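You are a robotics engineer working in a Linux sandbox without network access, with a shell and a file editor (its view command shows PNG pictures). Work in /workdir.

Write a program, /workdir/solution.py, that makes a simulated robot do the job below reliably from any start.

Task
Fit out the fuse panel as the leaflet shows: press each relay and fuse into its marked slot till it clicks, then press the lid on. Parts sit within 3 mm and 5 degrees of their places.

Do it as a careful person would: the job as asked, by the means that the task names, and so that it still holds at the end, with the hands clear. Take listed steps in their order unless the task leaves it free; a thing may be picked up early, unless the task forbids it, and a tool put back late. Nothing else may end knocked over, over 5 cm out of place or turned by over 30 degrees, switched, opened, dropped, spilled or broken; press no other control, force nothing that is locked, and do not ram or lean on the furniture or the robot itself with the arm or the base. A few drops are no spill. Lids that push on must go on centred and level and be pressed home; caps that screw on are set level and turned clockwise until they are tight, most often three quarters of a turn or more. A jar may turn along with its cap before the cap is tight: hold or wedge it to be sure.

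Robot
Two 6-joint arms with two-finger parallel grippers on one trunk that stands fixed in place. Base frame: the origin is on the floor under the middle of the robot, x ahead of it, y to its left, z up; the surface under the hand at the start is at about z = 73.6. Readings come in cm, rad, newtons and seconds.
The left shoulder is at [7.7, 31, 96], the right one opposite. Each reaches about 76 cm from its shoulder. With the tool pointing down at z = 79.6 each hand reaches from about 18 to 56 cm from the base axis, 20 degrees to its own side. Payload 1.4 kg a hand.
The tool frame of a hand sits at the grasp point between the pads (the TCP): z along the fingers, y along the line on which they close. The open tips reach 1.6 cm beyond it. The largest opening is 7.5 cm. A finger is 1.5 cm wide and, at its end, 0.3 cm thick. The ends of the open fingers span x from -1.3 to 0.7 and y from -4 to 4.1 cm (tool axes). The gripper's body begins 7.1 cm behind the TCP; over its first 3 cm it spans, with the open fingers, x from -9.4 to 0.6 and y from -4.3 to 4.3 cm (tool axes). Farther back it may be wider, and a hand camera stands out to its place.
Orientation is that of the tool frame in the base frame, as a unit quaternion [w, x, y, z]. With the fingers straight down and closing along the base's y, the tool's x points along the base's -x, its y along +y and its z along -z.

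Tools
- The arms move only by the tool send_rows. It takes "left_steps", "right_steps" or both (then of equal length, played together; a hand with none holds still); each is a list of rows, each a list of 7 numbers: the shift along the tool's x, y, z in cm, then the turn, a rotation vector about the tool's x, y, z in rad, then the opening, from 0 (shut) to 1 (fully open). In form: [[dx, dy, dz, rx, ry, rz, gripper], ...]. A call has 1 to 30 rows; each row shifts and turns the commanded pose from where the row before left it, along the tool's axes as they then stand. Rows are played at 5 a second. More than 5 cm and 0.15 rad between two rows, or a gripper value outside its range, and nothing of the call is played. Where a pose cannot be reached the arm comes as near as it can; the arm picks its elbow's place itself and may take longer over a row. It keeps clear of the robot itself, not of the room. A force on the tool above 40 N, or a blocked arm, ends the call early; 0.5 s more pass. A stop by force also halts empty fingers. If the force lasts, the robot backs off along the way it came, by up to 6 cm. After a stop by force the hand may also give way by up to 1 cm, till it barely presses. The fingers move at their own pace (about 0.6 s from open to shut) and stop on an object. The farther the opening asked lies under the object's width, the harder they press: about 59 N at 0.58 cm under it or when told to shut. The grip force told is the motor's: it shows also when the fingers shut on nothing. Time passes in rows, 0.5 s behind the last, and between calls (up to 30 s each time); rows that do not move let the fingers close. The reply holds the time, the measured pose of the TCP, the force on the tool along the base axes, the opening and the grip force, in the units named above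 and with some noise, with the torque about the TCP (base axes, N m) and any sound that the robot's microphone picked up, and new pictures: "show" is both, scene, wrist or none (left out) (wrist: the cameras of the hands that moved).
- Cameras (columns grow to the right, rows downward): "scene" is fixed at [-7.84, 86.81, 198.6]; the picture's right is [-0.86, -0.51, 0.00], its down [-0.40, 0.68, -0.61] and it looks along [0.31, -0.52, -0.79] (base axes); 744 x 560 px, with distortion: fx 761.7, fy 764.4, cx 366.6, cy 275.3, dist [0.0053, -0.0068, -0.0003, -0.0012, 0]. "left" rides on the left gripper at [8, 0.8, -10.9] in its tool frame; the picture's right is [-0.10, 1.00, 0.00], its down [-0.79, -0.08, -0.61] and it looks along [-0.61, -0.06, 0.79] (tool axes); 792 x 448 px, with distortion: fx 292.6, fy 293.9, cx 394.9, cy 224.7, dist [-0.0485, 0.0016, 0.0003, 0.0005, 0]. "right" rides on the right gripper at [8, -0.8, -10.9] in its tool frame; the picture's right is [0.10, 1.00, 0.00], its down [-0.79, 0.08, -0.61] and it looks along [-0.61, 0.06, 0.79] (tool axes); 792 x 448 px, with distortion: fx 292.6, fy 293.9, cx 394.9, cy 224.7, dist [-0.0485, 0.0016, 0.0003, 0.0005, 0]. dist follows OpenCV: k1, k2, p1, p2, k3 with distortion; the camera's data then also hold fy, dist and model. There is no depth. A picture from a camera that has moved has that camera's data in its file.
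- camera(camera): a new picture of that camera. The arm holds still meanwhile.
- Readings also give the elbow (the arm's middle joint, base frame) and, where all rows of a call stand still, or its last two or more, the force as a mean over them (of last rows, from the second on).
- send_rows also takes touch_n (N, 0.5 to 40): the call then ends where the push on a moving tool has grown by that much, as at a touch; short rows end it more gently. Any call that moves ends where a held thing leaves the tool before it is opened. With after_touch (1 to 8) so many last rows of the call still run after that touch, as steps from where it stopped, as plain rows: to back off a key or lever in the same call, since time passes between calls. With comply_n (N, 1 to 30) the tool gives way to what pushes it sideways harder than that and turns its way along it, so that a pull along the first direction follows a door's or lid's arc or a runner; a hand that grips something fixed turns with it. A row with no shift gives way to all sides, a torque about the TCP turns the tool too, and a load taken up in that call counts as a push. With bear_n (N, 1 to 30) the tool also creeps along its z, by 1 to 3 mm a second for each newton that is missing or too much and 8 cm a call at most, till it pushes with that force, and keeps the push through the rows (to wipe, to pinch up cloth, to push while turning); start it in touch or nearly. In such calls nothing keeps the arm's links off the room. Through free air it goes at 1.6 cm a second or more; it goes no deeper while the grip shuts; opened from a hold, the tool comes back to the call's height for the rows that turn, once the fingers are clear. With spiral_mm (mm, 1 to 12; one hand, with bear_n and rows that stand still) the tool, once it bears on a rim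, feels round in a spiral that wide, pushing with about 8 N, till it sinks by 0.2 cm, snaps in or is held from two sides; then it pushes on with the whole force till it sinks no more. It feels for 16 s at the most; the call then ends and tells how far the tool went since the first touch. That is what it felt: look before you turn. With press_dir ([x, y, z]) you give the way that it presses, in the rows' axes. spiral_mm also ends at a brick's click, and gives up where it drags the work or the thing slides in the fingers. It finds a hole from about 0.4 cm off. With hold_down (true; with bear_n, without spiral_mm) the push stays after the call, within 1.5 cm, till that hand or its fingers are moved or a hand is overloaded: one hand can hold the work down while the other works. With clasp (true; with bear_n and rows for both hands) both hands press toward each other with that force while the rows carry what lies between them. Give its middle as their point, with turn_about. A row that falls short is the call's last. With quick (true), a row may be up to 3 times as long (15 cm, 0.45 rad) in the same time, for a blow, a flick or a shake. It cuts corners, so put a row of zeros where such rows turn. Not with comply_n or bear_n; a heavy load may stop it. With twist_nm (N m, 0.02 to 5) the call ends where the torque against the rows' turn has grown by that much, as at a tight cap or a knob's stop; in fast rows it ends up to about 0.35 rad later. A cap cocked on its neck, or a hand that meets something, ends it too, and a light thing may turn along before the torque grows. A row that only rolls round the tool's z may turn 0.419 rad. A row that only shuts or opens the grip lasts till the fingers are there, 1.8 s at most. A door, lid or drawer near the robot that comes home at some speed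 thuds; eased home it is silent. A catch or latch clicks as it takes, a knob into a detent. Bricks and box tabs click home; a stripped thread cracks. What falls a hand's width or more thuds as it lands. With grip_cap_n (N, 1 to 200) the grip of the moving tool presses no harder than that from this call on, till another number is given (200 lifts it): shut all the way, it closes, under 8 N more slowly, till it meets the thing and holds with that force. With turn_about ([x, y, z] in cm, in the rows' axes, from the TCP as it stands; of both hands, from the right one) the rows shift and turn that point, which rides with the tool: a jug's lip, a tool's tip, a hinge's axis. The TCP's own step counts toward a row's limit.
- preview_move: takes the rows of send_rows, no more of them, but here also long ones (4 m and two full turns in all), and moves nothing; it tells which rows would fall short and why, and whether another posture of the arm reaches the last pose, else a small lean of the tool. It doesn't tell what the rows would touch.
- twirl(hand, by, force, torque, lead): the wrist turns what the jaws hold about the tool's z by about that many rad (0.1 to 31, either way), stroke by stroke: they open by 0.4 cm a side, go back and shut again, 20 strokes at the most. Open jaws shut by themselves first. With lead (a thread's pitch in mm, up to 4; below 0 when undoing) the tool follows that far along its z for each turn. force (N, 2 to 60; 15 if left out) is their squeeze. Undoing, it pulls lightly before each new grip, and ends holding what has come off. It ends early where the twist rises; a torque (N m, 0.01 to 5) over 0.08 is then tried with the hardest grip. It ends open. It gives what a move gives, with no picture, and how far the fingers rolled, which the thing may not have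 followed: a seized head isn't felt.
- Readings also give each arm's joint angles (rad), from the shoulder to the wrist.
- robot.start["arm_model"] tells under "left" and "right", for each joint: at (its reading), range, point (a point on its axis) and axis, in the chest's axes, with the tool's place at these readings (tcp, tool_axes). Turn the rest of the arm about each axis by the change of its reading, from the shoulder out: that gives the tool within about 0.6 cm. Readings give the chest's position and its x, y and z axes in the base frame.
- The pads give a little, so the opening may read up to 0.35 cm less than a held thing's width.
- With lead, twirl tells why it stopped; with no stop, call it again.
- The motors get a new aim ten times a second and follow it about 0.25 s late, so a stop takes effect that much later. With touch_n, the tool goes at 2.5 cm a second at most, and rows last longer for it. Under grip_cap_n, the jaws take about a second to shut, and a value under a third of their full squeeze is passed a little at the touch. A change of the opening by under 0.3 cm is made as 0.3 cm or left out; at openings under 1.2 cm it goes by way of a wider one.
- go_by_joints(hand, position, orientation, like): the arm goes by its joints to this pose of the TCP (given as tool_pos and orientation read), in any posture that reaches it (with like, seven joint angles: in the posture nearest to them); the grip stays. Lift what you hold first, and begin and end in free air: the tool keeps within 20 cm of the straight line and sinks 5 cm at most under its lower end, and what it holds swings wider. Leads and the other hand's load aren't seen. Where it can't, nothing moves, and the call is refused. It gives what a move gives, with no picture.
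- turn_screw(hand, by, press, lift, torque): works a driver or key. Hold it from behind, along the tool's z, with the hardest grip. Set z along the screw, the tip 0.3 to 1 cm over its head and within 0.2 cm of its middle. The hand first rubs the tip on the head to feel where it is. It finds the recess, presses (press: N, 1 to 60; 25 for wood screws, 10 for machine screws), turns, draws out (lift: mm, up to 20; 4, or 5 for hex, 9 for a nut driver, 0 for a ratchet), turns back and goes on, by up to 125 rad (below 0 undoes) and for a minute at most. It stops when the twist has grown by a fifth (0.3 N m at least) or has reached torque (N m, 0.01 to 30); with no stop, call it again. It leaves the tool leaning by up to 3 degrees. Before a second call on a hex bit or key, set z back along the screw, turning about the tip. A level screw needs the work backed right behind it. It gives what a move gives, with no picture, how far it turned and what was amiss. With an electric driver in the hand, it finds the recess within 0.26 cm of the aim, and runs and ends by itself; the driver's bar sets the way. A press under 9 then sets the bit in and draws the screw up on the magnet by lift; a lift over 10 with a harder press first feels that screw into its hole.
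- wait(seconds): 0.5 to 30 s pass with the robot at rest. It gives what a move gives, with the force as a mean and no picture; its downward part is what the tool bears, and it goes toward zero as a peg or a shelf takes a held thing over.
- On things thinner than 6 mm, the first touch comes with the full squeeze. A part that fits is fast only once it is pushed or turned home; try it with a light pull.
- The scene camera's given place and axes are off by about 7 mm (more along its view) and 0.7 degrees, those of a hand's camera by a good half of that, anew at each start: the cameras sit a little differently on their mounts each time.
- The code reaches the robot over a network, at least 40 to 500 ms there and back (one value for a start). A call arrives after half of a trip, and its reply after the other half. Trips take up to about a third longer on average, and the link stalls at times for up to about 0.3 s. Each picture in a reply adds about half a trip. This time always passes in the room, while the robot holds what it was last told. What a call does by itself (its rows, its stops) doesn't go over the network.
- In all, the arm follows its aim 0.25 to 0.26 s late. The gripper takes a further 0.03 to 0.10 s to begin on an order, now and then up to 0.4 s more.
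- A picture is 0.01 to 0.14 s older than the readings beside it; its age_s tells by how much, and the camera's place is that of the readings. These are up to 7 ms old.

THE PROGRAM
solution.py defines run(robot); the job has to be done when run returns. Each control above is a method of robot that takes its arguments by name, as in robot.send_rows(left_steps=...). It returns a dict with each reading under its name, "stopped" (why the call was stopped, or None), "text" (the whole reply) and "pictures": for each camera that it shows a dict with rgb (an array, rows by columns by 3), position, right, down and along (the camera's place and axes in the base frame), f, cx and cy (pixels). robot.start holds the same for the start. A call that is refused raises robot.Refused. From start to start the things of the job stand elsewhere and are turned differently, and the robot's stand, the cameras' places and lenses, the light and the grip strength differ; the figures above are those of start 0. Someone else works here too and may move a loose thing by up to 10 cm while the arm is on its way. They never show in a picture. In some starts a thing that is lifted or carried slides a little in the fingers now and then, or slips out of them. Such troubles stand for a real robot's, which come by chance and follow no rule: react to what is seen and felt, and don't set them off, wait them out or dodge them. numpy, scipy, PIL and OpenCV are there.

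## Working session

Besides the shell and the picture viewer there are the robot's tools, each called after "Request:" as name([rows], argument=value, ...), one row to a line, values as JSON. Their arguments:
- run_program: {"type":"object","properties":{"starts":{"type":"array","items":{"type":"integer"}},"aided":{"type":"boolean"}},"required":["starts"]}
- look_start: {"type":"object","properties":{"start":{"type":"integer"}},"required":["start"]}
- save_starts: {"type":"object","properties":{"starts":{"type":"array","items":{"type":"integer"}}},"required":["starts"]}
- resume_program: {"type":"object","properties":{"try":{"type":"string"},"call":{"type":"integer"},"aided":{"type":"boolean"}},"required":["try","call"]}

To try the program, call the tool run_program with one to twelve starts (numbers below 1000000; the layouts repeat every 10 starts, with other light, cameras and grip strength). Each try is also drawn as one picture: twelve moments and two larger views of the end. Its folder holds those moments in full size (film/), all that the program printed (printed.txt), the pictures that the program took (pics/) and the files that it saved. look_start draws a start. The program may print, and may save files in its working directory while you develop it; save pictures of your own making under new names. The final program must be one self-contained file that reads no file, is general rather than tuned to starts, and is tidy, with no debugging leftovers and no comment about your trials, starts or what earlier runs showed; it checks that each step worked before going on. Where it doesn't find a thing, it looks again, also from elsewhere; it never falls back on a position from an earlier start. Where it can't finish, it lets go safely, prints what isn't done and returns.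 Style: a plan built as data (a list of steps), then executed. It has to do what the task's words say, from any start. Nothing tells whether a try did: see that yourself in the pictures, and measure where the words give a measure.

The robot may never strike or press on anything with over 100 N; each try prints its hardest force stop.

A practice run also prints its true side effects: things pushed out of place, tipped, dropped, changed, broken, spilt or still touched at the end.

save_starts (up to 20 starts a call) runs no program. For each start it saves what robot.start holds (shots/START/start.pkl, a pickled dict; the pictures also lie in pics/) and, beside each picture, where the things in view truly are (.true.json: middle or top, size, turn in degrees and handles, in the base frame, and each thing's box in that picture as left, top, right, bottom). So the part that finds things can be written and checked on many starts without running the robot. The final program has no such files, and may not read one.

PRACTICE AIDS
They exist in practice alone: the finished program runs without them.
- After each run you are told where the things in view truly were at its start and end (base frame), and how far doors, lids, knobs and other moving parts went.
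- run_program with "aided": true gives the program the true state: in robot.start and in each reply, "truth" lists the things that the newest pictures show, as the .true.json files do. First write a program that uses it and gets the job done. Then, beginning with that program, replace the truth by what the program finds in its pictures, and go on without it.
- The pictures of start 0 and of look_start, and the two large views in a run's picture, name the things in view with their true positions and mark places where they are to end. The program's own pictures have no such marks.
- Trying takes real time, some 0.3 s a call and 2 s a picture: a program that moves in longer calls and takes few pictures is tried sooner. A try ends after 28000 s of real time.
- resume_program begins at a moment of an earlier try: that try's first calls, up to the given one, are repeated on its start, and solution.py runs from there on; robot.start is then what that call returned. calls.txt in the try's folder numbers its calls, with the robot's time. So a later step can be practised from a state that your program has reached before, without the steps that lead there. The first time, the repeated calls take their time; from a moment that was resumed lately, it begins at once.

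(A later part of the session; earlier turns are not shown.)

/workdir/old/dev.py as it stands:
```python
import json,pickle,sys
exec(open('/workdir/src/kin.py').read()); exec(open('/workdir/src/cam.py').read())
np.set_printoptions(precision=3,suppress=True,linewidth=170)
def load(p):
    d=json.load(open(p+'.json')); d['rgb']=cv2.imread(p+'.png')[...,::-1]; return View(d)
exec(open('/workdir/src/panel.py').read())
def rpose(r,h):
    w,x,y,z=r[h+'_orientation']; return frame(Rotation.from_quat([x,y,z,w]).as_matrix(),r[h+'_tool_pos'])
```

```bash
cd /workdir && cat src/86_planning.py src/90_handling.py src/94_fitting.py
```

```text
# ---------------------------------------------------------------- planning

HOVER = 5.0
FINGER_ROOM = 1.4
TIP_CORNERS = np.array([[0.7, 0, 1.6], [-0.8, 0, 1.6]])
HALF_TURNS = level_pose(np.array([0, np.pi]))


def grasps(shape):
    """The tool poses, in the thing's frame, by which it may be held."""
    pitches = np.radians([12, 24, 34, 43, 53, 65, 78, 90, 102, 115, 127, 137])
    yaws = np.arange(0, 4, 1 if shape is RELAY else 2) * np.pi / 2
    yaw, pitch = grid(yaws, [*-pitches, 0, *pitches]).T
    axes = tool_axes(yaw, pitch)
    if shape is FUSE:
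        tips = heading(yaw) * (np.sign(pitch) * (0.4 - 0.75 * np.abs(np.cos(pitch))))[:, None]
        return frame(axes, tips - axes @ TIP_CORNERS.mean(axis=0))
    return frame(axes, shape.boxes[1, 0] - 1.4 * axes[..., 2] if shape is LID else -axes[..., 2])


def grip_width(shape):
    return 2 * shape.boxes[1 if shape is LID else 0, 1, 1]


@dataclass
class Move:
    """The arm takes the thing by that tool pose in its frame, and brings it to the goal pose."""

    cost: float
    action: str = ""
    thing: Thing = None
    arm: Arm = None
    grasp: np.ndarray = None
    goal: np.ndarray = None


class Planner(Finder):
    """Chooses how to take a thing, and where to put it down on its way."""

    def __init__(self, robot):
        super().__init__(robot)
        self.failed = {arm: [] for arm in self.arms}

    def effort(self, tools, obstacles, opening, hover=HOVER):
        """How awkward the tool poses are for each arm (last axis); infinite where they cannot be taken."""
        costs = np.full((len(tools), 2), np.inf)
        for side, arm in enumerate(self.arms):
            postures = arm.kin.solve(raised(tools[:, None], np.array([0, hover])))
            margins, other = arm.kin.margin(postures).min(axis=1), self.partner_balls(arm)
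            reached = np.flatnonzero(margins > 0.05)
            for first in range(0, len(reached), 500):
                some = reached[first:first + 500]
                centres, radii = arm.balls(postures[some, 0], opening)
                above = (centres[..., 2] - radii - 0.5 * (radii > 1.5)).min(axis=1) > self.bench.level - 0.1
                room = obstacles.clearance(arm, postures[some], opening, other).min(axis=1)
                cost = 0.08 / margins[some] + 0.3 / np.maximum(room + 0.25, 0.01)
                cost += sum(2 * np.exp(-length(postures[some, 0] - bad) ** 2 / 0.05) for bad in self.failed[arm])
                costs[some, side] = np.where(above & (room > -0.1), cost, np.inf)
        return costs

    def grasp_effort(self, shape, poses, obstacles, room=FINGER_ROOM):
        """The effort for each pose of the thing, each grasp and each arm."""
        holds = grasps(shape)
        up = poses[:, None, 2:3, :3] @ holds[:, :3, :3]
        pose, grasp = np.nonzero((np.abs(up[..., 0, 1]) < 0.1) & (up[..., 0, 2] < -0.4) & (up[..., 0, 0] < 0.7))
        costs = np.full((len(poses), len(holds), 2), np.inf, np.float32)
        costs[pose, grasp] = self.effort(poses[pose] @ holds[grasp], obstacles, grip_width(shape) + room)
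        return costs

    def free_spots(self, thing, obstacles, count=22):
        """Places with room to spare, spread over the reach of the arms."""
        radius = length(thing.shape.points).max()
        spots = grid(np.arange(-10, 62, 2), np.arange(-86, 86, 2), [self.bench.level])
        reach = np.min([length((spots - arm.kin.base)[:, :2]) for arm in self.arms], axis=0)
        room = np.minimum(look_up(obstacles.flat, spots)[:, 0], look_up(self.bench.inland, spots) - 4) - radius
        spots, room = (values[(room > 2) & (reach < 54)] for values in (spots, room))
        chosen, apart = [], np.full(len(spots), 99.0)
        for _ in range(min(count, len(spots))):
            chosen.append(np.argmax(apart * np.minimum(room, 6)))
            apart = np.minimum(apart, length(spots - spots[chosen[-1]]))
        return spots[chosen]

    def may_be_tilted(self, thing, obstacles):
        points = apply(thing.pose, thing.shape.points)
        return look_up(obstacles.flat, points)[:, 0].min() < 0.3 or points[:, 2].min() > self.bench.level + 0.5

    def plan_carry(self, thing, seat, direct=True):
        """The first move on the easiest way to the seat, over any number of regrasps."""
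        shape, obstacles = thing.shape, self.bench.without(thing)
        taking = self.grasp_effort(shape, thing.pose[None], obstacles)[0]
        if np.isinf(taking.min()):
            return Move(np.inf)
        seats = seat @ HALF_TURNS
        fitting = 2 * self.grasp_effort(shape, seats, obstacles, 0.3)
        tilted = self.may_be_tilted(thing, obstacles)
        totals = [taking + fitting + (np.inf if tilted or not direct else 0)]
        stops = seats[:0]
        if totals[0].min() > 2.5:
            spots = self.free_spots(thing, obstacles)
            spot, turn, rest = grid(range(len(spots)), range(16), range(len(shape.rests))).astype(int).T
            stops = level_pose((turn + spot / len(spots)) * np.pi / 8, spots[spot]) @ shape.rests[rest]
            handling = self.grasp_effort(shape, stops, obstacles)
            detour = 1.5 + 0.004 * (length(spots - thing.place) + length(spots - seat[:3, 3]))[spot]
            to_go = fitting.min(axis=0)
            for _ in range(4):
                by_stop = handling + ((handling + to_go).min(axis=(1, 2)) + detour)[:, None, None]
                to_go = np.minimum(to_go, by_stop.min(axis=0, initial=np.inf))
            by_stop[tilted & (rest != thing.rest)] = np.inf
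            totals.append(taking + by_stop)
        totals = np.concatenate(totals)
        goal, grasp, side = np.unravel_index(totals.argmin(), totals.shape)
        return Move(totals.min(), "fit" if goal < 2 else "carry", thing, self.arms[side], grasps(shape)[grasp],
                    np.concatenate([seats, stops])[goal])

    def way_home(self, thing, obstacles):
        """A chart of how far the thing has to be dragged, round the others, to be within easy reach."""
        points = MAP_ORIGIN + 2 * CELL * np.stack(np.meshgrid(*(np.arange(size // 2) for size in MAP_SIZE)), axis=-1)
        reach = np.min([length(points - arm.kin.base[:2]) for arm in self.arms], axis=0)
        room, inland = obstacles.flat[::2, ::2, 0], self.bench.inland[::2, ::2]
        toll = (0.5 + 1.5 * (room < 2) + 6 * (room < 1.2) + 9 * (inland == 0) + np.clip(reach - 66, 0, 9) / 6).astype(np.float32)
        way = np.where((reach < 50) & (room > 4) & (inland > 12), 0, 999).astype(np.float32)
        for step in range(120):
            kernel = cv2.getStructuringElement(cv2.MORPH_CROSS if step % 2 else cv2.MORPH_RECT, (3, 3))
            way = np.minimum(way, cv2.erode(way, kernel) + toll * (1 if step % 2 else 1.4))
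        return cv2.resize(way, MAP_SIZE)

    def plan_drag(self, thing):
        """A push of the fingertips on the thing's top that slides it toward where it can be grasped."""
        obstacles = self.bench.without(thing)
        yaws = np.arange(0, 2 * np.pi, 0.13)
        yaw, lean, roll = np.vstack([grid(yaws, np.arange(-0.6, 0.9, 0.1), [0]),
                                     grid(yaws, np.arange(0.5, 1.35, 0.1), [-1.9, -1.2, -0.6, 0.6, 1.2, 1.9])]).T
        axes = tool_axes(yaw, lean) @ rot(np.outer(roll, UP))
        tips = np.swapaxes(axes @ TIP_CORNERS.T, 1, 2)
        lowest = np.average(tips, axis=1, weights=np.broadcast_to(np.exp(-10 * tips[..., 2:]), tips.shape))
        top = np.append(thing.place[:2], apply(thing.pose, thing.shape.corners[0])[:, 2].max())
        tools = frame(axes, top - lowest + 0.3 * np.abs(axes[:, 2, 1:2]) * UP)
        starting = self.effort(tools, obstacles, 0.9, 3) + 0.3 * (roll != 0)[:, None]
        options = np.argwhere(np.isfinite(starting))
        if not len(options):
            return Move(np.inf)
        options = options[np.argsort(starting[tuple(options.T)] + self.random.uniform(0, 1, len(options)))[:40]]

        distance, direction, turn = grid([1, 2.5, 4.5, 7, 10, 14], np.arange(24) * np.pi / 12, [0, -0.45, 0.45, -0.9, 0.9]).T
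        shares = np.linspace(0, 1, 12)[:, None]
        slides = level_pose(shares * turn, top + (shares * distance)[..., None] * heading(direction)) @ frame(origin=-top)
        swept = apply(slides @ thing.pose, thing.shape.points)
        room = np.minimum(look_up(obstacles.flat[..., 0], swept), look_up(self.bench.inland, swept))
        crowding = np.maximum(0.5 - room, 0).mean(axis=-1)
        free = crowding.max(axis=0) <= crowding[0] + 0.02
        slides, distance, turn = slides[-1, free], distance[free], turn[free]
        ends, way = slides @ thing.pose, self.way_home(thing, obstacles)
        gain = look_up(way, thing.place) - look_up(way, ends[:, :3, 3])
        after = self.grasp_effort(thing.shape, ends, obstacles).min(axis=(1, 2))
        after = np.minimum(2 * after, np.where(gain > 1, 8, np.inf)) - 0.1 * np.minimum(gain, 30) + 0.03 * distance + np.abs(turn)
        best = Move(np.inf)
        for tool, side in options:
            usable = np.flatnonzero(np.isfinite(after) & ((turn == 0) | (roll[tool] == 0)))
            usable = usable[np.argsort(after[usable])[:60]]
            costs = 5 + starting[tool, side] + after[usable] + self.effort(slides[usable] @ tools[tool], obstacles, 0.9, 3)[:, side]
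            halfway = nudge(tools[tool], difference(tools[tool], slides[usable] @ tools[tool]) / 2) if len(usable) else slides[:0]
            costs[np.isinf(self.effort(halfway, obstacles, 0.9, 0)[:, side])] = np.inf
            if costs.min(initial=np.inf) < best.cost:
                best = Move(costs.min(), "drag", thing, self.arms[side], inverse(thing.pose) @ tools[tool], ends[usable[costs.argmin()]])
        return best
# ---------------------------------------------------------------- handling


class Handler(Planner):
    """Picks things up, puts them down and drags them."""

    def approach(self, move, opening, hover):
        arm, thing = move.arm, move.thing
        arm.opening = opening
        self.travel(arm, arm.kin.solve(raised(thing.pose @ move.grasp, hover)), still=1, show="wrist")
        self.confirm(thing, arm.look())

    def settle(self, arm, pose, tolerance, tries=3):
        """Corrects the tool's place till it is within the tolerance along each of its axes."""
        for _ in range(tries):
            if np.all(np.abs(difference(pose, arm.pose)[:3]) < tolerance):
                break
            arm.slide(pose, 0.3)

    def rise(self, arm, height=HOVER):
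        heights = np.linspace(height, 1, 5)
        reached = arm.kin.margin(arm.kin.solve(raised(arm.pose, heights))) > 0.02
        arm.slide(raised(arm.pose, heights[reached.argmax()]))

    def pick(self, move):
        arm, thing, width = move.arm, move.thing, grip_width(move.thing.shape)
        self.approach(move, width + FINGER_ROOM, HOVER)
        arm.slide(raised(thing.pose @ move.grasp, 1.4), still=1, show="wrist")
        self.confirm(thing, arm.look(), 0.45)
        self.settle(arm, thing.pose @ move.grasp, [0.17, 0.25, 0.2])
        if length(difference(thing.pose @ move.grasp, arm.pose)[:3]) > 0.6:
            thing.lost = True
            raise Setback(f"something keeps the fingers from the {thing.kind}")
        off = difference(move.grasp, inverse(thing.pose) @ arm.pose)
        arm.set_opening(0, show="wrist")
        if not -0.4 < arm.width - width < 0.08:
            thing.lost = True
            raise Setback(f"the fingers missed the {thing.kind}")
        view, guess = arm.look(), inverse(nudge(move.grasp, off * [1, 0, 1, 0, 1, 0]))
        pose, _ = snap(view, thing.shape, view.tool @ guess, level_spread(thing.pose, 0.15, 0.01), 0.3, held=True)
        arm.load, arm.hold = thing, inverse(view.tool) @ pose
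        self.rise(arm)

    def check_hold(self, arm, view):
        """Follows a slide of the held thing between the pads."""
        shape, closing = arm.load.shape, arm.hold[1, :3] ** 2
        if arm.width < grip_width(shape) - 0.5:
            raise Setback(f"the {arm.load.kind} has left the fingers")
        spread = np.concatenate([0.3 - 0.25 * closing, 0.01 + 0.05 * closing])
        pose, share = snap(view, shape, view.tool @ arm.hold, spread, 0.5, held=True)
        moved = length(view.project(pose[:3, 3]) - view.project((view.tool @ arm.hold)[:3, 3]))
        if share > 0.6 and moved > 3:
            arm.hold = inverse(view.tool) @ pose

    def bring(self, arm, pose, hover):
        """Carries the held thing to over that pose, and gives the view from there."""
        self.travel(arm, arm.kin.solve(raised(pose @ inverse(arm.hold), hover)), still=1, show="wrist")
        view = arm.look()
        self.check_hold(arm, view)
        return view

    def let_go(self, arm, room=FINGER_ROOM):
        arm.load = None
        arm.set_opening(arm.width + room)
        self.rise(arm)

    def put_down(self, arm, pose):
        thing = arm.load
        self.bring(arm, pose, 3)
        tool = pose @ inverse(arm.hold)
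        arm.slide(raised(tool, 0.4))
        arm.ramp((arm.pushing(tool, -1.5 * UP, arm.hold[:3, 3]), 4))
        thing.pose = shifted(pose, ((arm.pose @ arm.hold)[:3, 3] - pose[:3, 3]) * [1, 1, 0])
        self.let_go(arm)

    def carry(self, move):
        self.pick(move)
        self.put_down(move.arm, move.goal)

    def drag(self, move):
        arm, thing = move.arm, move.thing
        opening = 1.2 if abs((thing.pose @ move.grasp)[2, 1]) < 0.1 else 0.0
        self.approach(move, opening, 3)
        start, end = thing.pose @ move.grasp, move.goal @ move.grasp
        self.settle(arm, raised(start, 0.6), 0.2)
        arm.ramp((arm.pushing(start, -3 * UP), 4))
        step, pull = difference(thing.pose, move.goal), unit(move.goal[:3, 3] - thing.place)
        shares = np.linspace(0, 1, 4 + int(2 * length(step[:3]) + 12 * length(step[3:])))
        tools = nudge(thing.pose, np.outer(shares, step)) @ move.grasp
        arm.play([*(arm.pushing(tool, pull - 3 * UP) for tool in tools), *[arm.pushing(end, -3 * UP)] * 2])
        thing.pose = shifted(move.goal, (arm.pose[:3, 3] - end[:3, 3]) * [1, 1, 0])
        arm.ramp((arm.pushing(arm.pose, -2 * UP), 2))
        self.rise(arm, 3.5)
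        arm.set_opening(FULL_OPENING - 2, show="wrist")
        self.confirm(thing, arm.look())
# ---------------------------------------------------------------- fitting


class Fitter(Handler):
    """Presses parts into their slots and the lid onto the panel."""

    def seen_seat(self, arm, view, seat):
        """The seat as the hand's own camera places it."""
        clear = view.clear.copy()
        boxes = [apply(thing.pose, thing.shape.corners[0] * 1.1) for thing in self.bench.things if thing.fitted]
        for box in (*boxes, *apply(view.tool @ arm.hold, arm.load.shape.corners + 0.1 * CORNERS)):
            fill_hull(clear, view.project(box), 0)
        local, share, information = self.marks.align(view, inverse(view.pose) @ self.panel.pose, clear)
        prior = np.diag(np.array([0.3, 0.3, 0.2, 0.005, 0.005, 0.005]) ** -2)
        off = np.linalg.solve(information + prior, information @ difference(self.panel.pose, view.pose @ local))
        self.dbg = share, off, difference(self.panel.pose, view.pose @ local)
        if share < 0.5 or length(off[:3]) > 1.2:
            return seat
        return nudge(self.panel.pose, off) @ inverse(self.panel.pose) @ seat

    def feel_in(self, arm, seat):
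        """Rubs the blades to and fro over their slots, line by line, till they sink in."""
        touch = raised(seat, SEAT_DEPTH) @ inverse(arm.hold)
        tips = apply(arm.hold, -(arm.load.shape.half[2] + SEAT_DEPTH) * UP)
        side = unit(touch[:3, 1] * [1, 1, 0])
        ahead, trim = np.cross(side, UP), np.zeros(3)
        self.settle(arm, raised(touch, 0.35), [0.2, 0.08, 0.2], 4)
        for line in (0, 0.12, -0.12, 0.24, -0.24, 0):
            sweep = [(arm.pushing(shifted(touch, trim + 0.35 * way * ahead), 0.5 * way * ahead - force * UP, tips), rows)
                     for way, force, rows in ((0, 2, 3), (1, 2, 2), (-1, 2, 4), (0.5, 2, 3), (0, 6, 2))]
            heard = arm.ramp(*sweep)
            miss = apply(arm.pose, tips) - apply(touch, tips)
            self.dbg2(miss @ np.transpose([ahead, side, UP]), difference(touch, arm.pose)[3:] * 57)
            if heard or miss[2] < -0.55:
                return heard
            trim += side * (line - miss @ side)
        raise Setback(f"the {arm.load.kind} does not find its slot")

    def dbg2(self, *a):
        pass

    def press_home(self, arm, seat):
        for force in (10, 15, 20, 25, 30):
            if "snap" in self.bear_down(arm, seat, force):
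                return
        raise Setback(f"the {arm.load.kind} does not click")

    def bear_down(self, arm, seat, force):
        """Pushes the held thing straight down where it is."""
        tool = shifted(seat, (arm.pose @ arm.hold)[:3, 3] - seat[:3, 3]) @ inverse(arm.hold)
        return arm.ramp((arm.pushing(tool, -force * UP, arm.hold[:3, 3]), 3))

    def stir_on(self, arm, seat):
        """Slides the lid round on the panel's edge till it drops over it."""
        touch, turns = raised(seat, SEAT_DEPTH) @ inverse(arm.hold), np.arange(30)
        self.settle(arm, raised(touch, 0.6), 0.15)
        arm.ramp((arm.pushing(touch, -2 * UP, arm.hold[:3, 3]), 4))
        for reach in (1, 1.6, 2.2):
            ways = reach * np.sin(np.pi * turns / 29)[:, None] * heading(1.05 * turns)
            arm.play([arm.pushing(shifted(touch, 0.4 * way), way - 2.5 * UP, arm.hold[:3, 3]) for way in ways])
            heard = self.bear_down(arm, seat, 4)
            self.dbg2(difference(seat, arm.pose @ arm.hold))
            if heard or (arm.pose @ arm.hold)[2, 3] < seat[2, 3] + 0.4:
                return heard
        raise Setback("the lid does not drop over the panel")

    def fit(self, move):
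        arm, thing, seat = move.arm, move.thing, move.goal
        self.pick(move)
        view = self.bring(arm, seat, HOVER)
        if thing.shape is LID:
            heard = self.stir_on(arm, seat)
        else:
            seat = self.seen_seat(arm, view, seat)
            heard = self.feel_in(arm, seat)
        if "snap" not in heard:
            self.press_home(arm, seat)
        for force in (5, 0.5):
            self.bear_down(arm, seat, force)
        thing.pose, thing.fitted = move.goal, True
        self.let_go(arm, 0.6)
```

```bash
cd /workdir && cat src/99_run.py src/zz_dev.py build.py dev.py show.py ed.py
```

```text
# ---------------------------------------------------------------- the job

ATTEMPTS = 14


class Worker(Fitter):
    """Does the steps of the job, planning anew after each move and each setback."""

    def loose(self, kind=None):
        return [thing for thing in self.bench.things if thing.shape in (FUSE, RELAY, LID)
                and not thing.fitted and kind in (None, thing.kind)]

    def recover(self):
        """Gets the hands empty and off the work."""
        for arm in self.arms:
            thing = arm.load
            if thing and arm.width < 0.5:
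                thing.pose = shifted(thing.pose, (arm.pose[:3, 3] - thing.place) * [1, 1, 0])
                thing.lost, arm.load = True, None
            if arm.load:
                self.rise(arm)
                self.put_down(arm, thing.pose)
            elif arm.pose[2, 3] < self.bench.level + 9:
                self.let_go(arm, FINGER_ROOM * (arm.opening < arm.width - 0.3))

    def persist(self, attempt):
        """Repeats the attempt till it tells that its step is done."""
        reason = "it took too many moves"
        for _ in range(ATTEMPTS):
            try:
                if self.upset:
                    self.recover()
                self.upset = False
                if attempt():
                    return
            except Setback as setback:
                self.upset, reason = True, setback
        raise Setback(reason)

    upset = False

    def make(self, move):
        if np.isinf(move.cost):
            raise Setback("it cannot be reached")
        getattr(self, move.action)(move)

    def find_lost(self):
        for thing in self.loose():
            if thing.lost:
                self.search(thing)

    def seat(self, row, column):
        return self.panel.pose @ frame(origin=slot_centre(row, column) + (FUSE if row else RELAY).half * UP)

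    def gather(self):
        """Brings in the parts that could not be grasped where they lie once the panel is full."""
        full = Thing("parts", Shape(((0, 0, 1), (6, 10.5, 1.6))), self.panel.pose)

        def attempt():
            self.find_lost()
            self.bench.things.append(full)
            awkward = [thing for thing in self.loose() if thing.shape is not LID
                       and np.isinf(self.grasp_effort(thing.shape, thing.pose[None], self.bench.without(thing)).min())]
            self.bench.things.remove(full)
            for thing in sorted(awkward, key=lambda thing: min(length(thing.place - arm.kin.base) for arm in self.arms)):
                move = self.plan_carry(thing, self.seat(thing.shape is FUSE, 2), direct=False)
                move = move if np.isfinite(move.cost) else self.plan_drag(thing)
                if np.isfinite(move.cost):
                    return self.make(move)
            return True

        self.persist(attempt)

    def install(self, kind, seat):
        def attempt():
            self.find_lost()
            move = min((self.plan_carry(thing, seat) for thing in self.loose(kind)), key=lambda move: move.cost, default=Move(np.inf))
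            self.make(move)
            return move.thing.fitted

        self.persist(attempt)

    def fill_slot(self, row, column):
        self.install(self.layout[row][column], self.seat(row, column))

    def close_lid(self):
        self.install("lid", raised(self.panel.pose, LID.half[2] - SEAT_DEPTH))

    def withdraw(self):
        for arm in self.arms:
            self.park(arm)


PLAN = [
    ("find the panel", Worker.find_panel),
    ("look over the bench", Worker.survey),
    ("learn the arms' errors", Worker.learn_errors),
    ("find the parts", Worker.take_stock),
    ("bring the parts within reach", Worker.gather),
    *((f"fit {LEAFLET[row][column]} into slot {column + 1} of row {row + 1}", Worker.fill_slot, row, column)
      for row, column in np.ndindex(3, 5)),
    ("press the lid on", Worker.close_lid),
    ("take the hands away", Worker.withdraw),
]


def run(robot):
    worker = Worker(robot)
    for title, step, *arguments in PLAN:
        try:
            step(worker, *arguments)
        except Setback as setback:
            print(f"Not done: {title} ({setback}).")
# ---- DEV
cv2.setNumThreads(1)
import pickle, time, traceback, functools, os, glob, io
np.set_printoptions(precision=2, suppress=True, linewidth=220)
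LOGF = open('log.txt', 'w')
CALLS = []; VIEWS = []; MOVES = []; W = None; TRUTH = {}
DEG = np.array([1, 1, 1, 57.3, 57.3, 57.3])
def log(*a): print(f'[{len(CALLS)} {CALLS[-1][1].get("clock", 0) if CALLS else 0:.0f}s]', *a, file=LOGF, flush=True)
class Spy:
    def __init__(s, robot): s.r = robot; s.start = robot.start; s.Refused = robot.Refused
    def send_rows(s, **kw):
        r = s.r.send_rows(**kw)
        CALLS.append((kw, {k: v for k, v in r.items() if k not in ('pictures', 'text')}))
        extra = [l for l in r['text'].split('\n') if not l.startswith(('left_', 'right_', 'chest', 'clock', 'left joints', 'right joints'))]
        if r['stopped'] or extra: log('  !!', r['stopped'], extra)
        if os.path.exists('/workdir/STOP'): raise KeyboardInterrupt
        return r
    def __getattr__(s, n): return getattr(s.r, n)
def hook(cls, name, pre=False):
    def deco(f):
        old = globals()[name] if cls is None else getattr(cls, name)
        def safe(*a, **k):
            try: f(*a, **k)
            except Exception: log('hook', traceback.format_exc())
        @functools.wraps(old)
        def new(*a, **k):
            if pre: safe(*a, **k)
            r = old(*a, **k)
            if not pre: safe(r, *a, **k)
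            return r
        if cls is None: globals()[name] = new
        else: setattr(cls, name, new)
    return deco
after = hook
def before(cls, name): return hook(cls, name, True)
SHAPES = [PANEL, FUSE, RELAY, LID, *STANDS]
def lean_of(T): return round(np.degrees(np.arctan2(-T[2, 0], -T[2, 2])))
def true_near(p):
    T = [t for t in CALLS[-1][1].get('truth', []) if t['name'] in ('relay', 'maxi fuse', 'fuse panel lid')]
    t = min(T, key=lambda t: length(np.array(t['centre']) - p), default=None)
    return t and (t['centre'], t['yaw'], t['tilt'])
@after(View, '__init__')
def _(r, v, picture, arm):
    v.call = len(CALLS)
    v.rec = dict(call=v.call, arm=arm.name, trail=v.trail, width=v.width, errors=arm.errors.copy(), load=arm.load and arm.load.kind, hold=arm.hold, snaps=[],
                 things=W and [(t.kind, SHAPES.index(t.shape), t.pose, t.fitted) for t in W.bench.things])
    VIEWS.append(v.rec)
@after(None, 'snap')
def _(r, view, shape, guess, spread, reach=.45, held=False):
    if not W.views:
        view.rec['snaps'].append((SHAPES.index(shape), guess, spread, reach, held, *r))
        log('    snap', view.call, 'held' * held, difference(guess, r[0]) * DEG, f'{r[1]:.2f}')
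@after(Arm, 'play')
def _(r, arm, commands, **k): MOVES.append((len(CALLS), arm.name, np.array(commands), arm.joints))
@after(Observer, 'take_in')
def _(r, s, *a):
    off = np.array([difference(s.panel.pose, v.pose @ v.sighting[0]) for v in s.views if v.sighting]) * DEG
    log('calib', [sum(v.arm is a and bool(v.sighting) for v in s.views) for a in s.arms], s.panel.place, np.degrees(rotvec(s.panel.pose)[2:]), 'rms', np.sqrt((off ** 2).mean(0)))
@after(Finder, 'spot')
def _(r, s, t, *a, **k): log('  spot', t.kind, f'{r[0]:.2f}', r[1][:3, 3], Thing('', t.shape, r[1]).rest)
@before(Worker, 'make')
def _(s, m):
    if m.thing: log('MOVE', m.action, m.thing.kind, m.arm.name, f'{m.cost:.1f}', 'lean', lean_of(m.thing.pose @ m.grasp), lean_of(m.goal @ m.grasp), 'X' * int(abs(m.grasp[1, 1]) < .5), m.thing.place, m.goal[:3, 3], 'rest', m.thing.rest)
@after(Handler, 'settle')
def _(r, s, arm, pose, *a): log('    settled', difference(pose, arm.pose) * DEG)
@after(Handler, 'pick')
def _(r, s, m): log('  picked', m.arm.width, difference(inverse(m.grasp), m.arm.hold) * DEG)
@after(Fitter, 'seen_seat')
def _(r, s, arm, view, seat): log('  seat', *s.dbg[:1], s.dbg[1] * DEG, s.dbg[2] * DEG)
@after(Fitter, 'dbg2')
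def _(r, s, *a):
    arm = next(a for a in s.arms if a.load); log('  feel', *a, true_near(arm.pose[:3, 3]))
@after(Fitter, 'bear_down')
def _(r, s, arm, seat, force): log('  bear', force, difference(seat, arm.pose @ arm.hold) * DEG, arm.reply[arm.name + '_wrist_force'], true_near(seat[:3, 3]))
@after(Setback, '__init__')
def _(r, e, *a): log('SETBACK', *a)
NAMED = dict(PANEL=PANEL, FUSE=FUSE, RELAY=RELAY, LID=LID, S0=STANDS[0], S1=STANDS[1], **{k: v for k, v in globals().items() if isinstance(v, type) and v.__module__ == Arm.__module__})
class Saver(pickle.Pickler):
    def persistent_id(s, o):
        if isinstance(o, Spy): return 'robot'
        if isinstance(o, PanelPrint): return 'marks'
        if isinstance(o, (type, Shape)): return next((k for k, v in NAMED.items() if v is o), None)
class Loader(pickle.Unpickler):
    def persistent_load(s, k): return PanelPrint(LEAFLET) if k == 'marks' else NAMED[k]
def dump(robot): pickle.dump(dict(start=robot.start, calls=CALLS, views=VIEWS, moves=MOVES), open('log.pkl', 'wb'))
def run(robot):
    global W
    t = time.time(); NAMED['robot'] = spy = Spy(robot); first = 0
    cache = f"/workdir/cache/{os.getcwd().split('start')[-1]}.pkl"
    try:
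        if OPT.get('state') or (OPT.get('cache') and os.path.exists(cache)):
            first, W = Loader(open(OPT.get('state') or cache, 'rb')).load()
            if not OPT.get('state'):
                for a in W.arms: a.joints = a.command = a.nominal.rest; a.take(robot.start); a.opening = FULL_OPENING
        else: W = Worker(spy)
        if 'experiment' in globals(): experiment(W)
        else:
          for i, (title, step, *arguments) in enumerate(PLAN):
            if i < first or ('steps' in OPT and i >= 4 and i not in eval(OPT['steps'])): continue
            if i >= 4:
                Saver(open(f'state{i}_{len(CALLS)}.pkl', 'wb')).dump((i, W)); dump(robot)
            log('STEP', i, title)
            try: getattr(W, step.__name__)(*arguments)
            except Setback as e: log('NOT DONE', title, e); print('NOT DONE', title, e)
            if i == 3: Saver(open(cache, 'wb')).dump((4, W))
    except BaseException: log(traceback.format_exc()); print(traceback.format_exc()[-400:])
    log('END real', round(time.time() - t), 'cpu', round(time.process_time()), 'MB', __import__('resource').getrusage(0).ru_maxrss >> 10)
    dump(robot)
import sys,glob
files=[f for f in sorted(glob.glob('/workdir/src/[0-9]*.py'))]+[a for a in sys.argv[1:] if a.endswith('.py')]
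parts=[open(f).read().strip('\n') for f in files]
if 'dev' in sys.argv: parts+=['OPT = '+repr(dict(a.split('=') for a in sys.argv if '=' in a)),open('/workdir/src/zz_dev.py').read()]
s='\n\n\n'.join(parts)+'\n'
compile(s,'solution.py','exec'); open('/workdir/solution.py','w').write(s); print(len(s.splitlines()),'lines')
import os
os.environ['OMP_NUM_THREADS']=os.environ['OPENBLAS_NUM_THREADS']='1'
import json,pickle,sys,glob,time
for f in sorted(glob.glob('/workdir/src/[0-9]*.py')): exec(compile(open(f).read(),f,'exec'))
np.set_printoptions(precision=2,suppress=True,linewidth=200)
def picture(p):
    d=json.load(open(p+'.json')); d['rgb']=cv2.imread(p+'.png')[...,::-1]; return d
class Fake:
    def __init__(s,start): s.start=start
def shot(n): return Fake(pickle.load(open(f'/workdir/shots/{n}/start.pkl','rb')))
def tile(ims,cols,out='/workdir/v/m.png'):
    h=max(i.shape[0] for i in ims);w=max(i.shape[1] for i in ims)
    M=np.zeros(((len(ims)+cols-1)//cols*h,cols*w,3),np.uint8)
    for k,i in enumerate(ims): M[k//cols*h:k//cols*h+i.shape[0],k%cols*w:k%cols*w+i.shape[1]]=np.clip(i if i.ndim==3 else i[...,None],0,255)
    cv2.imwrite(out,M[...,::-1])
def load(run, cls=None):
    """Rebuilds the observer and all views of a run."""
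    d=pickle.load(open(f'/workdir/runs/{run}/log.pkl','rb'))
    o=(cls or Observer)(Fake(d['start'])); o.d=d; o.run=run
    fs=sorted((f for f in glob.glob(f'/workdir/runs/{run}/pics/*.png') if 'scene' not in f),key=lambda f:(int(f.split('/')[-1].split('_')[0]),f))
    k=-1;last=None
    for rec in d['views']:
        if (rec['call'],rec['arm'])!=last:
            k+=1;last=rec['call'],rec['arm']
            pos=(d['calls'][rec['call']-1][1] if rec['call'] else d['start'])[rec['arm']+'_tool_pos']
            def ok(f):
                j=json.load(open(f[:-4]+'.json')); return rec['arm'] in f and length((camera_pose(j)@inverse(o.arms[rec['arm']=='right'].nominal_mount))[:3,3]-pos)<.1
            while k<len(fs) and not ok(fs[k]): k+=1
        rec['file']=fs[k][:-4] if k<len(fs) else None
    return o
def view(o,rec,own=True):
    a=o.arms[rec['arm']=='right']; a.trail=rec['trail']; a.width=rec['width']
    if own and len(rec['errors'])==len(USUAL_ERRORS): a.adopt(rec['errors'])
    v=View(picture(rec['file']),a); v.call=rec['call']; v.rec=rec
    return v
def truth(o,upto=None):
    T={}
    for r in [o.d['start']]+[c[1] for c in o.d['calls'][:upto]]:
        for t in r.get('truth',[]): T[(t['name'],*t['centre'])]=t
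    return list(T.values())
def calibrated(run,cls=None):
    G,E=pickle.load(open('/workdir/v/calib.pkl','rb'))[run]
    o=load(run,cls)
    for a,e in zip(o.arms,E): a.adopt(e)
    o.views=[view(o,r,False) for r in o.d['views']]
    o.panel=Thing('panel',PANEL,G); o.bench.things.append(o.panel); o.bench.level=G[2,3]-4; o.bench.chart(o.views)
    return o
def draw(v,things,im=None,sc=1):
    im=cv2.resize(v.rgb,None,fx=sc,fy=sc,interpolation=cv2.INTER_CUBIC) if im is None else im
    for t in things:
        for box in apply(t.pose,t.shape.corners):
            if apply(inverse(v.pose),box)[:,2].min()<2: continue
            p=(v.project(box)+.5)*sc-.5
            for i in range(8):
                for b in (1,2,4):
                    if not i&b: cv2.line(im,tuple((p[i]*16).astype(int).tolist()),tuple((p[i|b]*16).astype(int).tolist()),(255,0,255),1,cv2.LINE_AA,4)
    return im
def true_pose(t):
    y=np.radians(t['yaw']); c=np.array(t['centre'],float)
    if t['name']=='maxi fuse': y+=np.pi/2
    if t['name'] in('maxi fuse','relay'): c-=.6*heading(y)
    return c,y
def stocked(run,cls=None):
    o=calibrated(run,cls); S=[PANEL,FUSE,RELAY,LID,*STANDS]
    o.bench.things=[o.panel]+[Thing(k,[s for s in S if np.allclose(s.half,b[0,1],atol=.15)][0],p) for k,b,p in pickle.load(open('/workdir/v/stock.pkl','rb'))[run][1:]]
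    o.bench.chart(o.views); return o
def crop(v,t,size=160,cm=7,lines=True):
    c=v.project(t.place); r=cm/2*v.lens[0,0]/apply(inverse(v.pose),t.place)[2]; sc=size/2/r
    w=copy(v); A=np.array([[sc,0,size/2-sc*c[0]],[0,sc,size/2-sc*c[1]],[0,0,1]]); w.lens=A@v.lens; w.rgb=cv2.warpAffine(v.rgb,A[:2],(size,size),flags=cv2.INTER_CUBIC)
    return draw(w,[t] if lines else [])
"""show.py run cols size cm call... : crops of the views of those calls with their snaps (guess cyan, result magenta); cm=0: whole picture"""
from dev import *
run,cols,size,cm=sys.argv[1],int(sys.argv[2]),int(sys.argv[3]),float(sys.argv[4])
o=load(run); S=[PANEL,FUSE,RELAY,LID,*STANDS]; ims=[]
for a in sys.argv[5:]:
    plain=a.endswith('p'); c=int(a.rstrip('p'))
    rec=[r for r in o.d['views'] if r['call']>=c][0]; v=view(o,rec); v.rgb=(255*(v.rgb/255)**.75).astype(np.uint8)
    T=[Thing('',S[s[0]],s[5]) for s in rec['snaps']]
    if cm and T: im=crop(v,T[-1],size,cm,not plain)
    else: im=draw(v,[] if plain else T or [Thing('',S[i],p) for k,i,p,f in rec['things']],sc=size/792)
    cv2.putText(im,str(rec['call']),(3,12),0,.45,(255,255,0)); ims.append(im)
tile(ims,cols)
def edit(p,*pairs):
    p='/workdir/src/'+p; s=open(p).read()
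    for a,b in pairs:
        assert s.count(a)==1,(p,a,s.count(a)); s=s.replace(a,b)
    open(p,'w').write(s)
def between(p,a,b,new):
    p='/workdir/src/'+p; s=open(p).read()
    assert s.count(a)==1,(p,a,s.count(a)); i=s.index(a); j=s.index(b,i+1) if b else len(s)
    open(p,'w').write(s[:i]+new+s[j:])
```

```bash
cd /workdir && ls runs | tail -30 | tr '\n' ' '; grep -n -B7 "something keeps" runs/012_start7/log.txt | head -70 | cut -c1-200
```

```text
002_start1 003_start0 004_start0 004_start10 005_start0 006_start0 007_start0 008_start0 009_start0 010_start0 011_start1 011_start12 011_start2 011_start3 011_start4 011_start5 011_start6 011_start7 011_start8 011_start9 012_start0 012_start7 135-[103 348s] MOVE fit 60 A right 2.3 lean -25 65  [39.41  0.63 74.22] [49.88 13.69 78.82] rest 0
136-[104 349s]   !! None ['left hand out of reach, approached as far as the arm can: row 1 (row 1: the arm would meet the other arm; short by 0.9 cm and 0.052 rad)']
137-[104 349s] SETBACK the left arm stopped: out of reach
138-[104 349s] MOVE fit 60 A right 2.3 lean -25 65  [39.41  0.63 74.22] [49.88 13.69 78.82] rest 0
139-[106 359s]     snap 106  [-0.    0.01 -0.02 -0.16  0.01 -0.01] 0.97
140-[107 361s]     snap 107  [-0.   -0.01 -0.01 -0.37  0.01 -0.01] 1.00
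141-[110 365s]     settled [ 0.38  0.06 -0.93  0.04 -0.07  0.2 ]
142:[110 365s] SETBACK something keeps the fingers from the 60 A
--
144-[116 381s]     snap 116  [ 0.   -0.01  0.05  2.3  -0.   -0.  ] 0.99
145-[116 381s]     snap 114  [-0.    0.24  0.06  1.83  0.   -0.01] 1.00
146-[116 381s]   spot 60 A 0.91 [39.42  0.69 74.22] 0
147-[116 381s] MOVE fit 60 A right 2.3 lean -25 65  [39.42  0.69 74.22] [49.88 13.69 78.82] rest 0
148-[118 390s]     snap 118  [-0.    0.01  0.01 -0.61  0.01 -0.  ] 0.94
149-[119 392s]     snap 119  [-0.    0.06  0.02 -0.26  0.01 -0.01] 0.86
150-[122 396s]     settled [ 0.37  0.03 -0.94  0.04 -0.06  0.2 ]
151:[122 396s] SETBACK something keeps the fingers from the 60 A
--
153-[128 412s]     snap 126  [-0.    0.11 -0.13  2.03 -0.01 -0.01] 0.97
154-[128 412s]     snap 128  [-0.    0.11 -0.27  1.52  0.    0.  ] 0.48
155-[128 412s]   spot 60 A 0.90 [39.42  0.61 74.22] 0
156-[128 412s] MOVE fit 60 A right 2.3 lean -25 65  [39.42  0.61 74.22] [49.88 13.69 78.82] rest 0
157-[130 420s]     snap 130  [-0.    0.   -0.08 -0.02  0.01 -0.01] 1.00
158-[131 422s]     snap 131  [-0.   -0.01  0.01  0.48  0.01 -0.  ] 1.00
159-[134 426s]     settled [ 0.42  0.09 -0.93 -0.16  0.03  0.04]
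160:[134 426s] SETBACK something keeps the fingers from the 60 A
--
162-[140 444s]     snap 140  [-0.    0.1   0.07  2.03  0.01  0.01] 0.92
163-[140 444s]     snap 138  [-0.    0.17  0.08  2.85  0.   -0.01] 0.95
164-[140 444s]   spot 60 A 0.90 [39.43  0.62 74.22] 0
165-[140 444s] MOVE fit 60 A right 2.3 lean -25 65  [39.43  0.62 74.22] [49.88 13.69 78.82] rest 0
166-[142 453s]     snap 142  [-0.   -0.05 -0.02 -0.51  0.01 -0.  ] 0.94
167-[143 455s]     snap 143  [-0.    0.08 -0.   -0.    0.01 -0.01] 0.94
168-[146 459s]     settled [ 0.4   0.   -0.91  0.09 -0.13  0.08]
169:[146 459s] SETBACK something keeps the fingers from the 60 A
--
171-[152 476s]     snap 152  [-0.    0.1   0.06  1.9   0.01  0.02] 1.00
172-[152 476s]     snap 150  [-0.    0.19  0.07  1.9  -0.01 -0.01] 0.86
173-[152 476s]   spot 60 A 0.91 [39.42  0.65 74.22] 0
174-[152 476s] MOVE fit 60 A right 2.3 lean -25 65  [39.42  0.65 74.22] [49.88 13.69 78.82] rest 0
175-[154 484s]     snap 154  [-0.   -0.    0.   -0.59  0.01 -0.01] 1.00
176-[155 486s]     snap 155  [-0.    0.04 -0.01  0.14  0.01 -0.01] 0.92
177-[158 490s]     settled [ 0.33  0.23 -0.95 -0.5   0.05 -0.26]
178:[158 490s] SETBACK something keeps the fingers from the 60 A
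--
180-[164 509s]     snap 163  [-0.   -0.02  0.07  1.34  0.01  0.  ] 1.00
181-[164 509s]     snap 161  [ 0.   -0.2   0.09  3.06  0.01 -0.01] 0.94
182-[164 509s]   spot 60 A 0.88 [39.38  0.68 74.22] 0
183-[164 509s] MOVE fit 60 A right 2.8 lean -25 65  [39.38  0.68 74.22] [49.88 13.69 78.82] rest 0
184-[166 518s]     snap 166  [-0.    0.    0.05 -0.02  0.01 -0.01] 1.00
185-[167 520s]     snap 167  [-0.   -0.01 -0.09 -0.15  0.01 -0.01] 0.97
186-[170 524s]     settled [ 0.31 -0.01 -0.93 -0.02 -0.14  0.06]
187:[170 524s] SETBACK something keeps the fingers from the 60 A
--
189-[176 539s]     snap 175  [-0.    0.14  0.05  1.65  0.01  0.01] 0.92
190-[176 539s]     snap 173  [-0.    0.14  0.01  1.51  0.01 -0.02] 0.92
191-[176 539s]   spot 60 A 0.89 [39.39  0.66 74.22] 0
192-[176 539s] MOVE fit 60 A right 2.8 lean -25 65  [39.39  0.66 74.22] [49.88 13.69 78.82] rest 0
193-[178 548s]     snap 178  [-0.   -0.03  0.02 -0.24  0.01 -0.  ] 0.97
194-[179 550s]     snap 179  [-0.    0.06 -0.05  0.71  0.   -0.  ] 0.97
195-[182 554s]     settled [ 0.31  0.05 -0.94 -0.22 -0.06 -0.18]
196:[182 554s] SETBACK something keeps the fingers from the 60 A
--
198-[188 574s]     snap 185  [-0.   -0.02  0.14  1.91 -0.   -0.02] 1.00
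199-[188 574s]     snap 186  [-0.    0.02  0.23  2.46  0.   -0.  ] 0.75
200-[188 574s]   spot 60 A 0.90 [39.35  0.62 74.22] 0
201-[188 574s] MOVE fit 60 A right 2.8 lean -25 65  [39.35  0.62 74.22] [49.88 13.69 78.82] rest 0
202-[190 583s]     snap 190  [-0.   -0.07 -0.01 -0.19  0.01 -0.01] 1.00
203-[191 585s]     snap 191  [-0.    0.01 -0.01  0.55  0.01 -0.01] 0.97
204-[194 590s]     settled [ 0.29 -0.03 -0.92 -0.2  -0.07 -0.03]
```

```bash
cd /workdir && grep -n -B4 "something keeps" runs/012_start0/log.txt | head -50 | cut -c1-200; cat runs/012_start0/printed.txt | head -30
```

```text
293-[411 1244s]   !! None ['stops so far: 1']
294-[412 1246s]   !! None ['stops so far: 1']
295-[413 1248s]   !! None ['stops so far: 1']
296-[413 1248s]     settled [ 1.39  0.53 -0.08 -2.17  4.98 -0.02]
297:[413 1248s] SETBACK something keeps the fingers from the FAN
--
312-[421 1270s]   !! None ['stops so far: 1']
313-[422 1272s]   !! None ['stops so far: 1']
314-[423 1274s]   !! None ['stops so far: 1']
315-[423 1274s]     settled [ 1.41  0.55  0.02 -2.15  5.57  0.45]
316:[423 1274s] SETBACK something keeps the fingers from the FAN
--
331-[431 1297s]   !! None ['stops so far: 1']
332-[432 1299s]   !! None ['stops so far: 1']
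333-[433 1302s]   !! None ['stops so far: 1']
334-[433 1302s]     settled [ 1.37  0.51 -0.09 -1.91  5.09  0.33]
335:[433 1302s] SETBACK something keeps the fingers from the FAN
--
350-[441 1322s]   !! None ['stops so far: 1']
351-[442 1324s]   !! None ['stops so far: 1']
352-[443 1326s]   !! None ['stops so far: 1']
353-[443 1326s]     settled [ 1.49  0.52  0.02 -1.97  5.49  0.41]
354:[443 1326s] SETBACK something keeps the fingers from the FAN
--
369-[451 1350s]   !! None ['stops so far: 1']
370-[452 1352s]   !! None ['stops so far: 1']
371-[453 1354s]   !! None ['stops so far: 1']
372-[453 1354s]     settled [ 1.55  0.48 -0.04 -1.83  5.47  0.61]
373:[453 1354s] SETBACK something keeps the fingers from the FAN
--
388-[461 1377s]   !! None ['stops so far: 1']
389-[462 1379s]   !! None ['stops so far: 1']
390-[463 1381s]   !! None ['stops so far: 1']
391-[463 1381s]     settled [ 1.52  0.49 -0.01 -1.63  5.46  0.48]
392:[463 1381s] SETBACK something keeps the fingers from the FAN
--
407-[471 1403s]   !! None ['stops so far: 1']
408-[472 1405s]   !! None ['stops so far: 1']
409-[473 1407s]   !! None ['stops so far: 1']
410-[473 1407s]     settled [ 1.4   0.51 -0.03 -1.63  5.44  0.55]
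411:[473 1407s] SETBACK something keeps the fingers from the FAN
--
426-[481 1430s]   !! None ['stops so far: 1']
427-[482 1432s]   !! None ['stops so far: 1']
428-[483 1434s]   !! None ['stops so far: 1']
429-[483 1434s]     settled [ 1.49  0.54 -0.05 -1.62  5.65  0.48]
430:[483 1434s] SETBACK something keeps the fingers from the FAN
--
445-[491 1456s]   !! None ['stops so far: 1']
446-[492 1458s]   !! None ['stops so far: 1']
NOT DONE fit FAN into slot 1 of row 1 the left arm stopped: stopped in row 3 (left hand): the arm was blocked; the commanded pose is now the measured one
NOT DONE fit FAN into slot 2 of row 1 something keeps the fingers from the FAN
NOT DONE fit 60 A into slot 1 of row 2 something keeps the fingers from the 60 A
NOT DONE fit 40 A into slot 2 of row 2 something keeps the fingers from the 40 A
```

```bash
cd /workdir && sed -n 255,297p runs/012_start0/log.txt | cut -c1-200;  grep -n -B8 "something keeps the fingers from the [64]0" runs/012_start0/log.txt | grep -E "MOVE|settled" | awk 'NR<5 || NR>26 && NR<32' | cut -c1-200; python3 show.py 012_start7 2 700 0 106 107p; ls runs/012_start7 runs/012_start7/film | head -40 | tr '\n' ' '
```

```text
[389 1194s]     settled [-0.29 -0.08 -0.18 -0.02 -0.16  0.15]
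[390 1198s]   feel [-1.1   0.32 -0.82] [-0.24  2.35  0.97] ([52.8, 17.3, 79.1], 141.0, 88)
[391 1199s]   bear 10 [ 1.73 -0.44  0.04 -0.04 -1.56 -0.25] [0.3, 0.5, 6.4] ([52.2, 17.4, 79.0], 131.0, 89)
[392 1200s]   bear 15 [ 2.22 -0.46 -0.35  0.32 -1.38  0.05] [2.7, 2.5, 12.5] ([52.1, 17.4, 79.0], 95.0, 90)
[393 1201s]   bear 20 [ 2.42 -0.43 -0.55  0.6  -1.4   0.16] [5.2, -0.6, 18.5] ([52.0, 17.4, 79.0], 7.0, 90)
[394 1203s]   bear 25 [ 2.71 -0.45 -1.13  0.29 -1.83 -0.21] [6.2, 2.0, 19.2] ([52.0, 17.4, 79.0], 7.0, 90)
[395 1204s]   !! stopped in row 3 (left hand): the arm was blocked; the commanded pose is now the measured one ['stops so far: 1', 'stopped in row 3 (left hand): the arm was blocked; the commanded pos
[395 1204s] SETBACK the left arm stopped: stopped in row 3 (left hand): the arm was blocked; the commanded pose is now the measured one
[395 1204s] SETBACK the left arm stopped: stopped in row 3 (left hand): the arm was blocked; the commanded pose is now the measured one
[395 1204s] NOT DONE fit FAN into slot 1 of row 1 the left arm stopped: stopped in row 3 (left hand): the arm was blocked; the commanded pose is now the measured one
[395 1204s] STEP 6 fit FAN into slot 2 of row 1
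[396 1206s]   !! None ['stops so far: 1']
[397 1211s]   !! None ['stops so far: 1']
[397 1211s]     snap 397 held [ 0.46 -0.07 -0.26  0.09  1.22 -0.22] 0.56
[398 1213s]   !! None ['stops so far: 1']
[399 1214s]   !! None ['stops so far: 1']
[400 1216s]   !! None ['stops so far: 1']
[401 1218s]   !! None ['stops so far: 1']
[401 1218s] MOVE fit FAN left 1.3 lean -25 65  [28.47 25.46 75.31] [54.42 12.89 79.21] rest 1
[402 1220s]   !! None ['stops so far: 1']
[402 1220s]     snap 402  [ 0.   -0.35 -0.23  1.23  0.   -0.  ] 0.69
[403 1223s]   !! None ['stops so far: 1']
[403 1223s]     snap 403  [ 0.   -0.29  0.31  9.56 -0.   -0.  ] 0.15
[403 1223s] SETBACK the FAN is not where it was
[404 1224s]   !! None ['stops so far: 1']
[405 1226s]   !! None ['stops so far: 1']
[406 1228s]   !! None ['stops so far: 1']
[407 1232s]   !! None ['stops so far: 1']
[408 1236s]   !! None ['stops so far: 1']
[408 1236s]     snap 407  [-0.06 -0.    0.05 -0.   -0.11 -0.01] 0.97
[408 1236s]     snap 408  [ 0.02 -0.   -0.07  0.03  0.16  0.02] 0.73
[408 1236s]     snap 406  [-0.09  0.   -0.01  0.01 -0.18  0.01] 1.00
[408 1236s]   spot FAN 0.85 [27.75 24.7  75.31] 1
[408 1236s] MOVE fit FAN left 1.3 lean -25 65  [27.75 24.7  75.31] [54.42 12.89 79.21] rest 1
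[409 1240s]   !! None ['stops so far: 1']
[409 1240s]     snap 409  [-0.   -0.02  0.01  0.05  0.01  0.  ] 1.00
[410 1242s]   !! None ['stops so far: 1']
[410 1242s]     snap 410  [ 0.   -0.01 -0.01  0.86  0.01 -0.  ] 1.00
[411 1244s]   !! None ['stops so far: 1']
[412 1246s]   !! None ['stops so far: 1']
[413 1248s]   !! None ['stops so far: 1']
[413 1248s]     settled [ 1.39  0.53 -0.08 -2.17  4.98 -0.02]
[413 1248s] SETBACK something keeps the fingers from the FAN
546-[543 1594s]     settled [ 0.03  1.03 -0.89 -5.29  1.62  1.01]
565-[553 1624s]     settled [ 0.06  1.05 -0.87 -5.08  1.44  0.95]
583-[563 1653s]     settled [ 0.21  1.16 -0.87 -5.4   1.65  1.11]
602-[573 1680s]     settled [ 0.12  1.32 -0.85 -5.24  1.8   1.15]
runs/012_start7: calls.txt film film.png log.pkl log.txt pics printed.txt solution.py state10_99.pkl state11_206.pkl state4_38.pkl state5_38.pkl state6_78.pkl  runs/012_start7/film: 00_0s.png 01_44s.png 02_68s.png 03_109s.png 04_173s.png 05_256s.png 06_324s.png 07_453s.png 08_566s.png 09_782s.png 10_916s.png 11_1062s.png 
```

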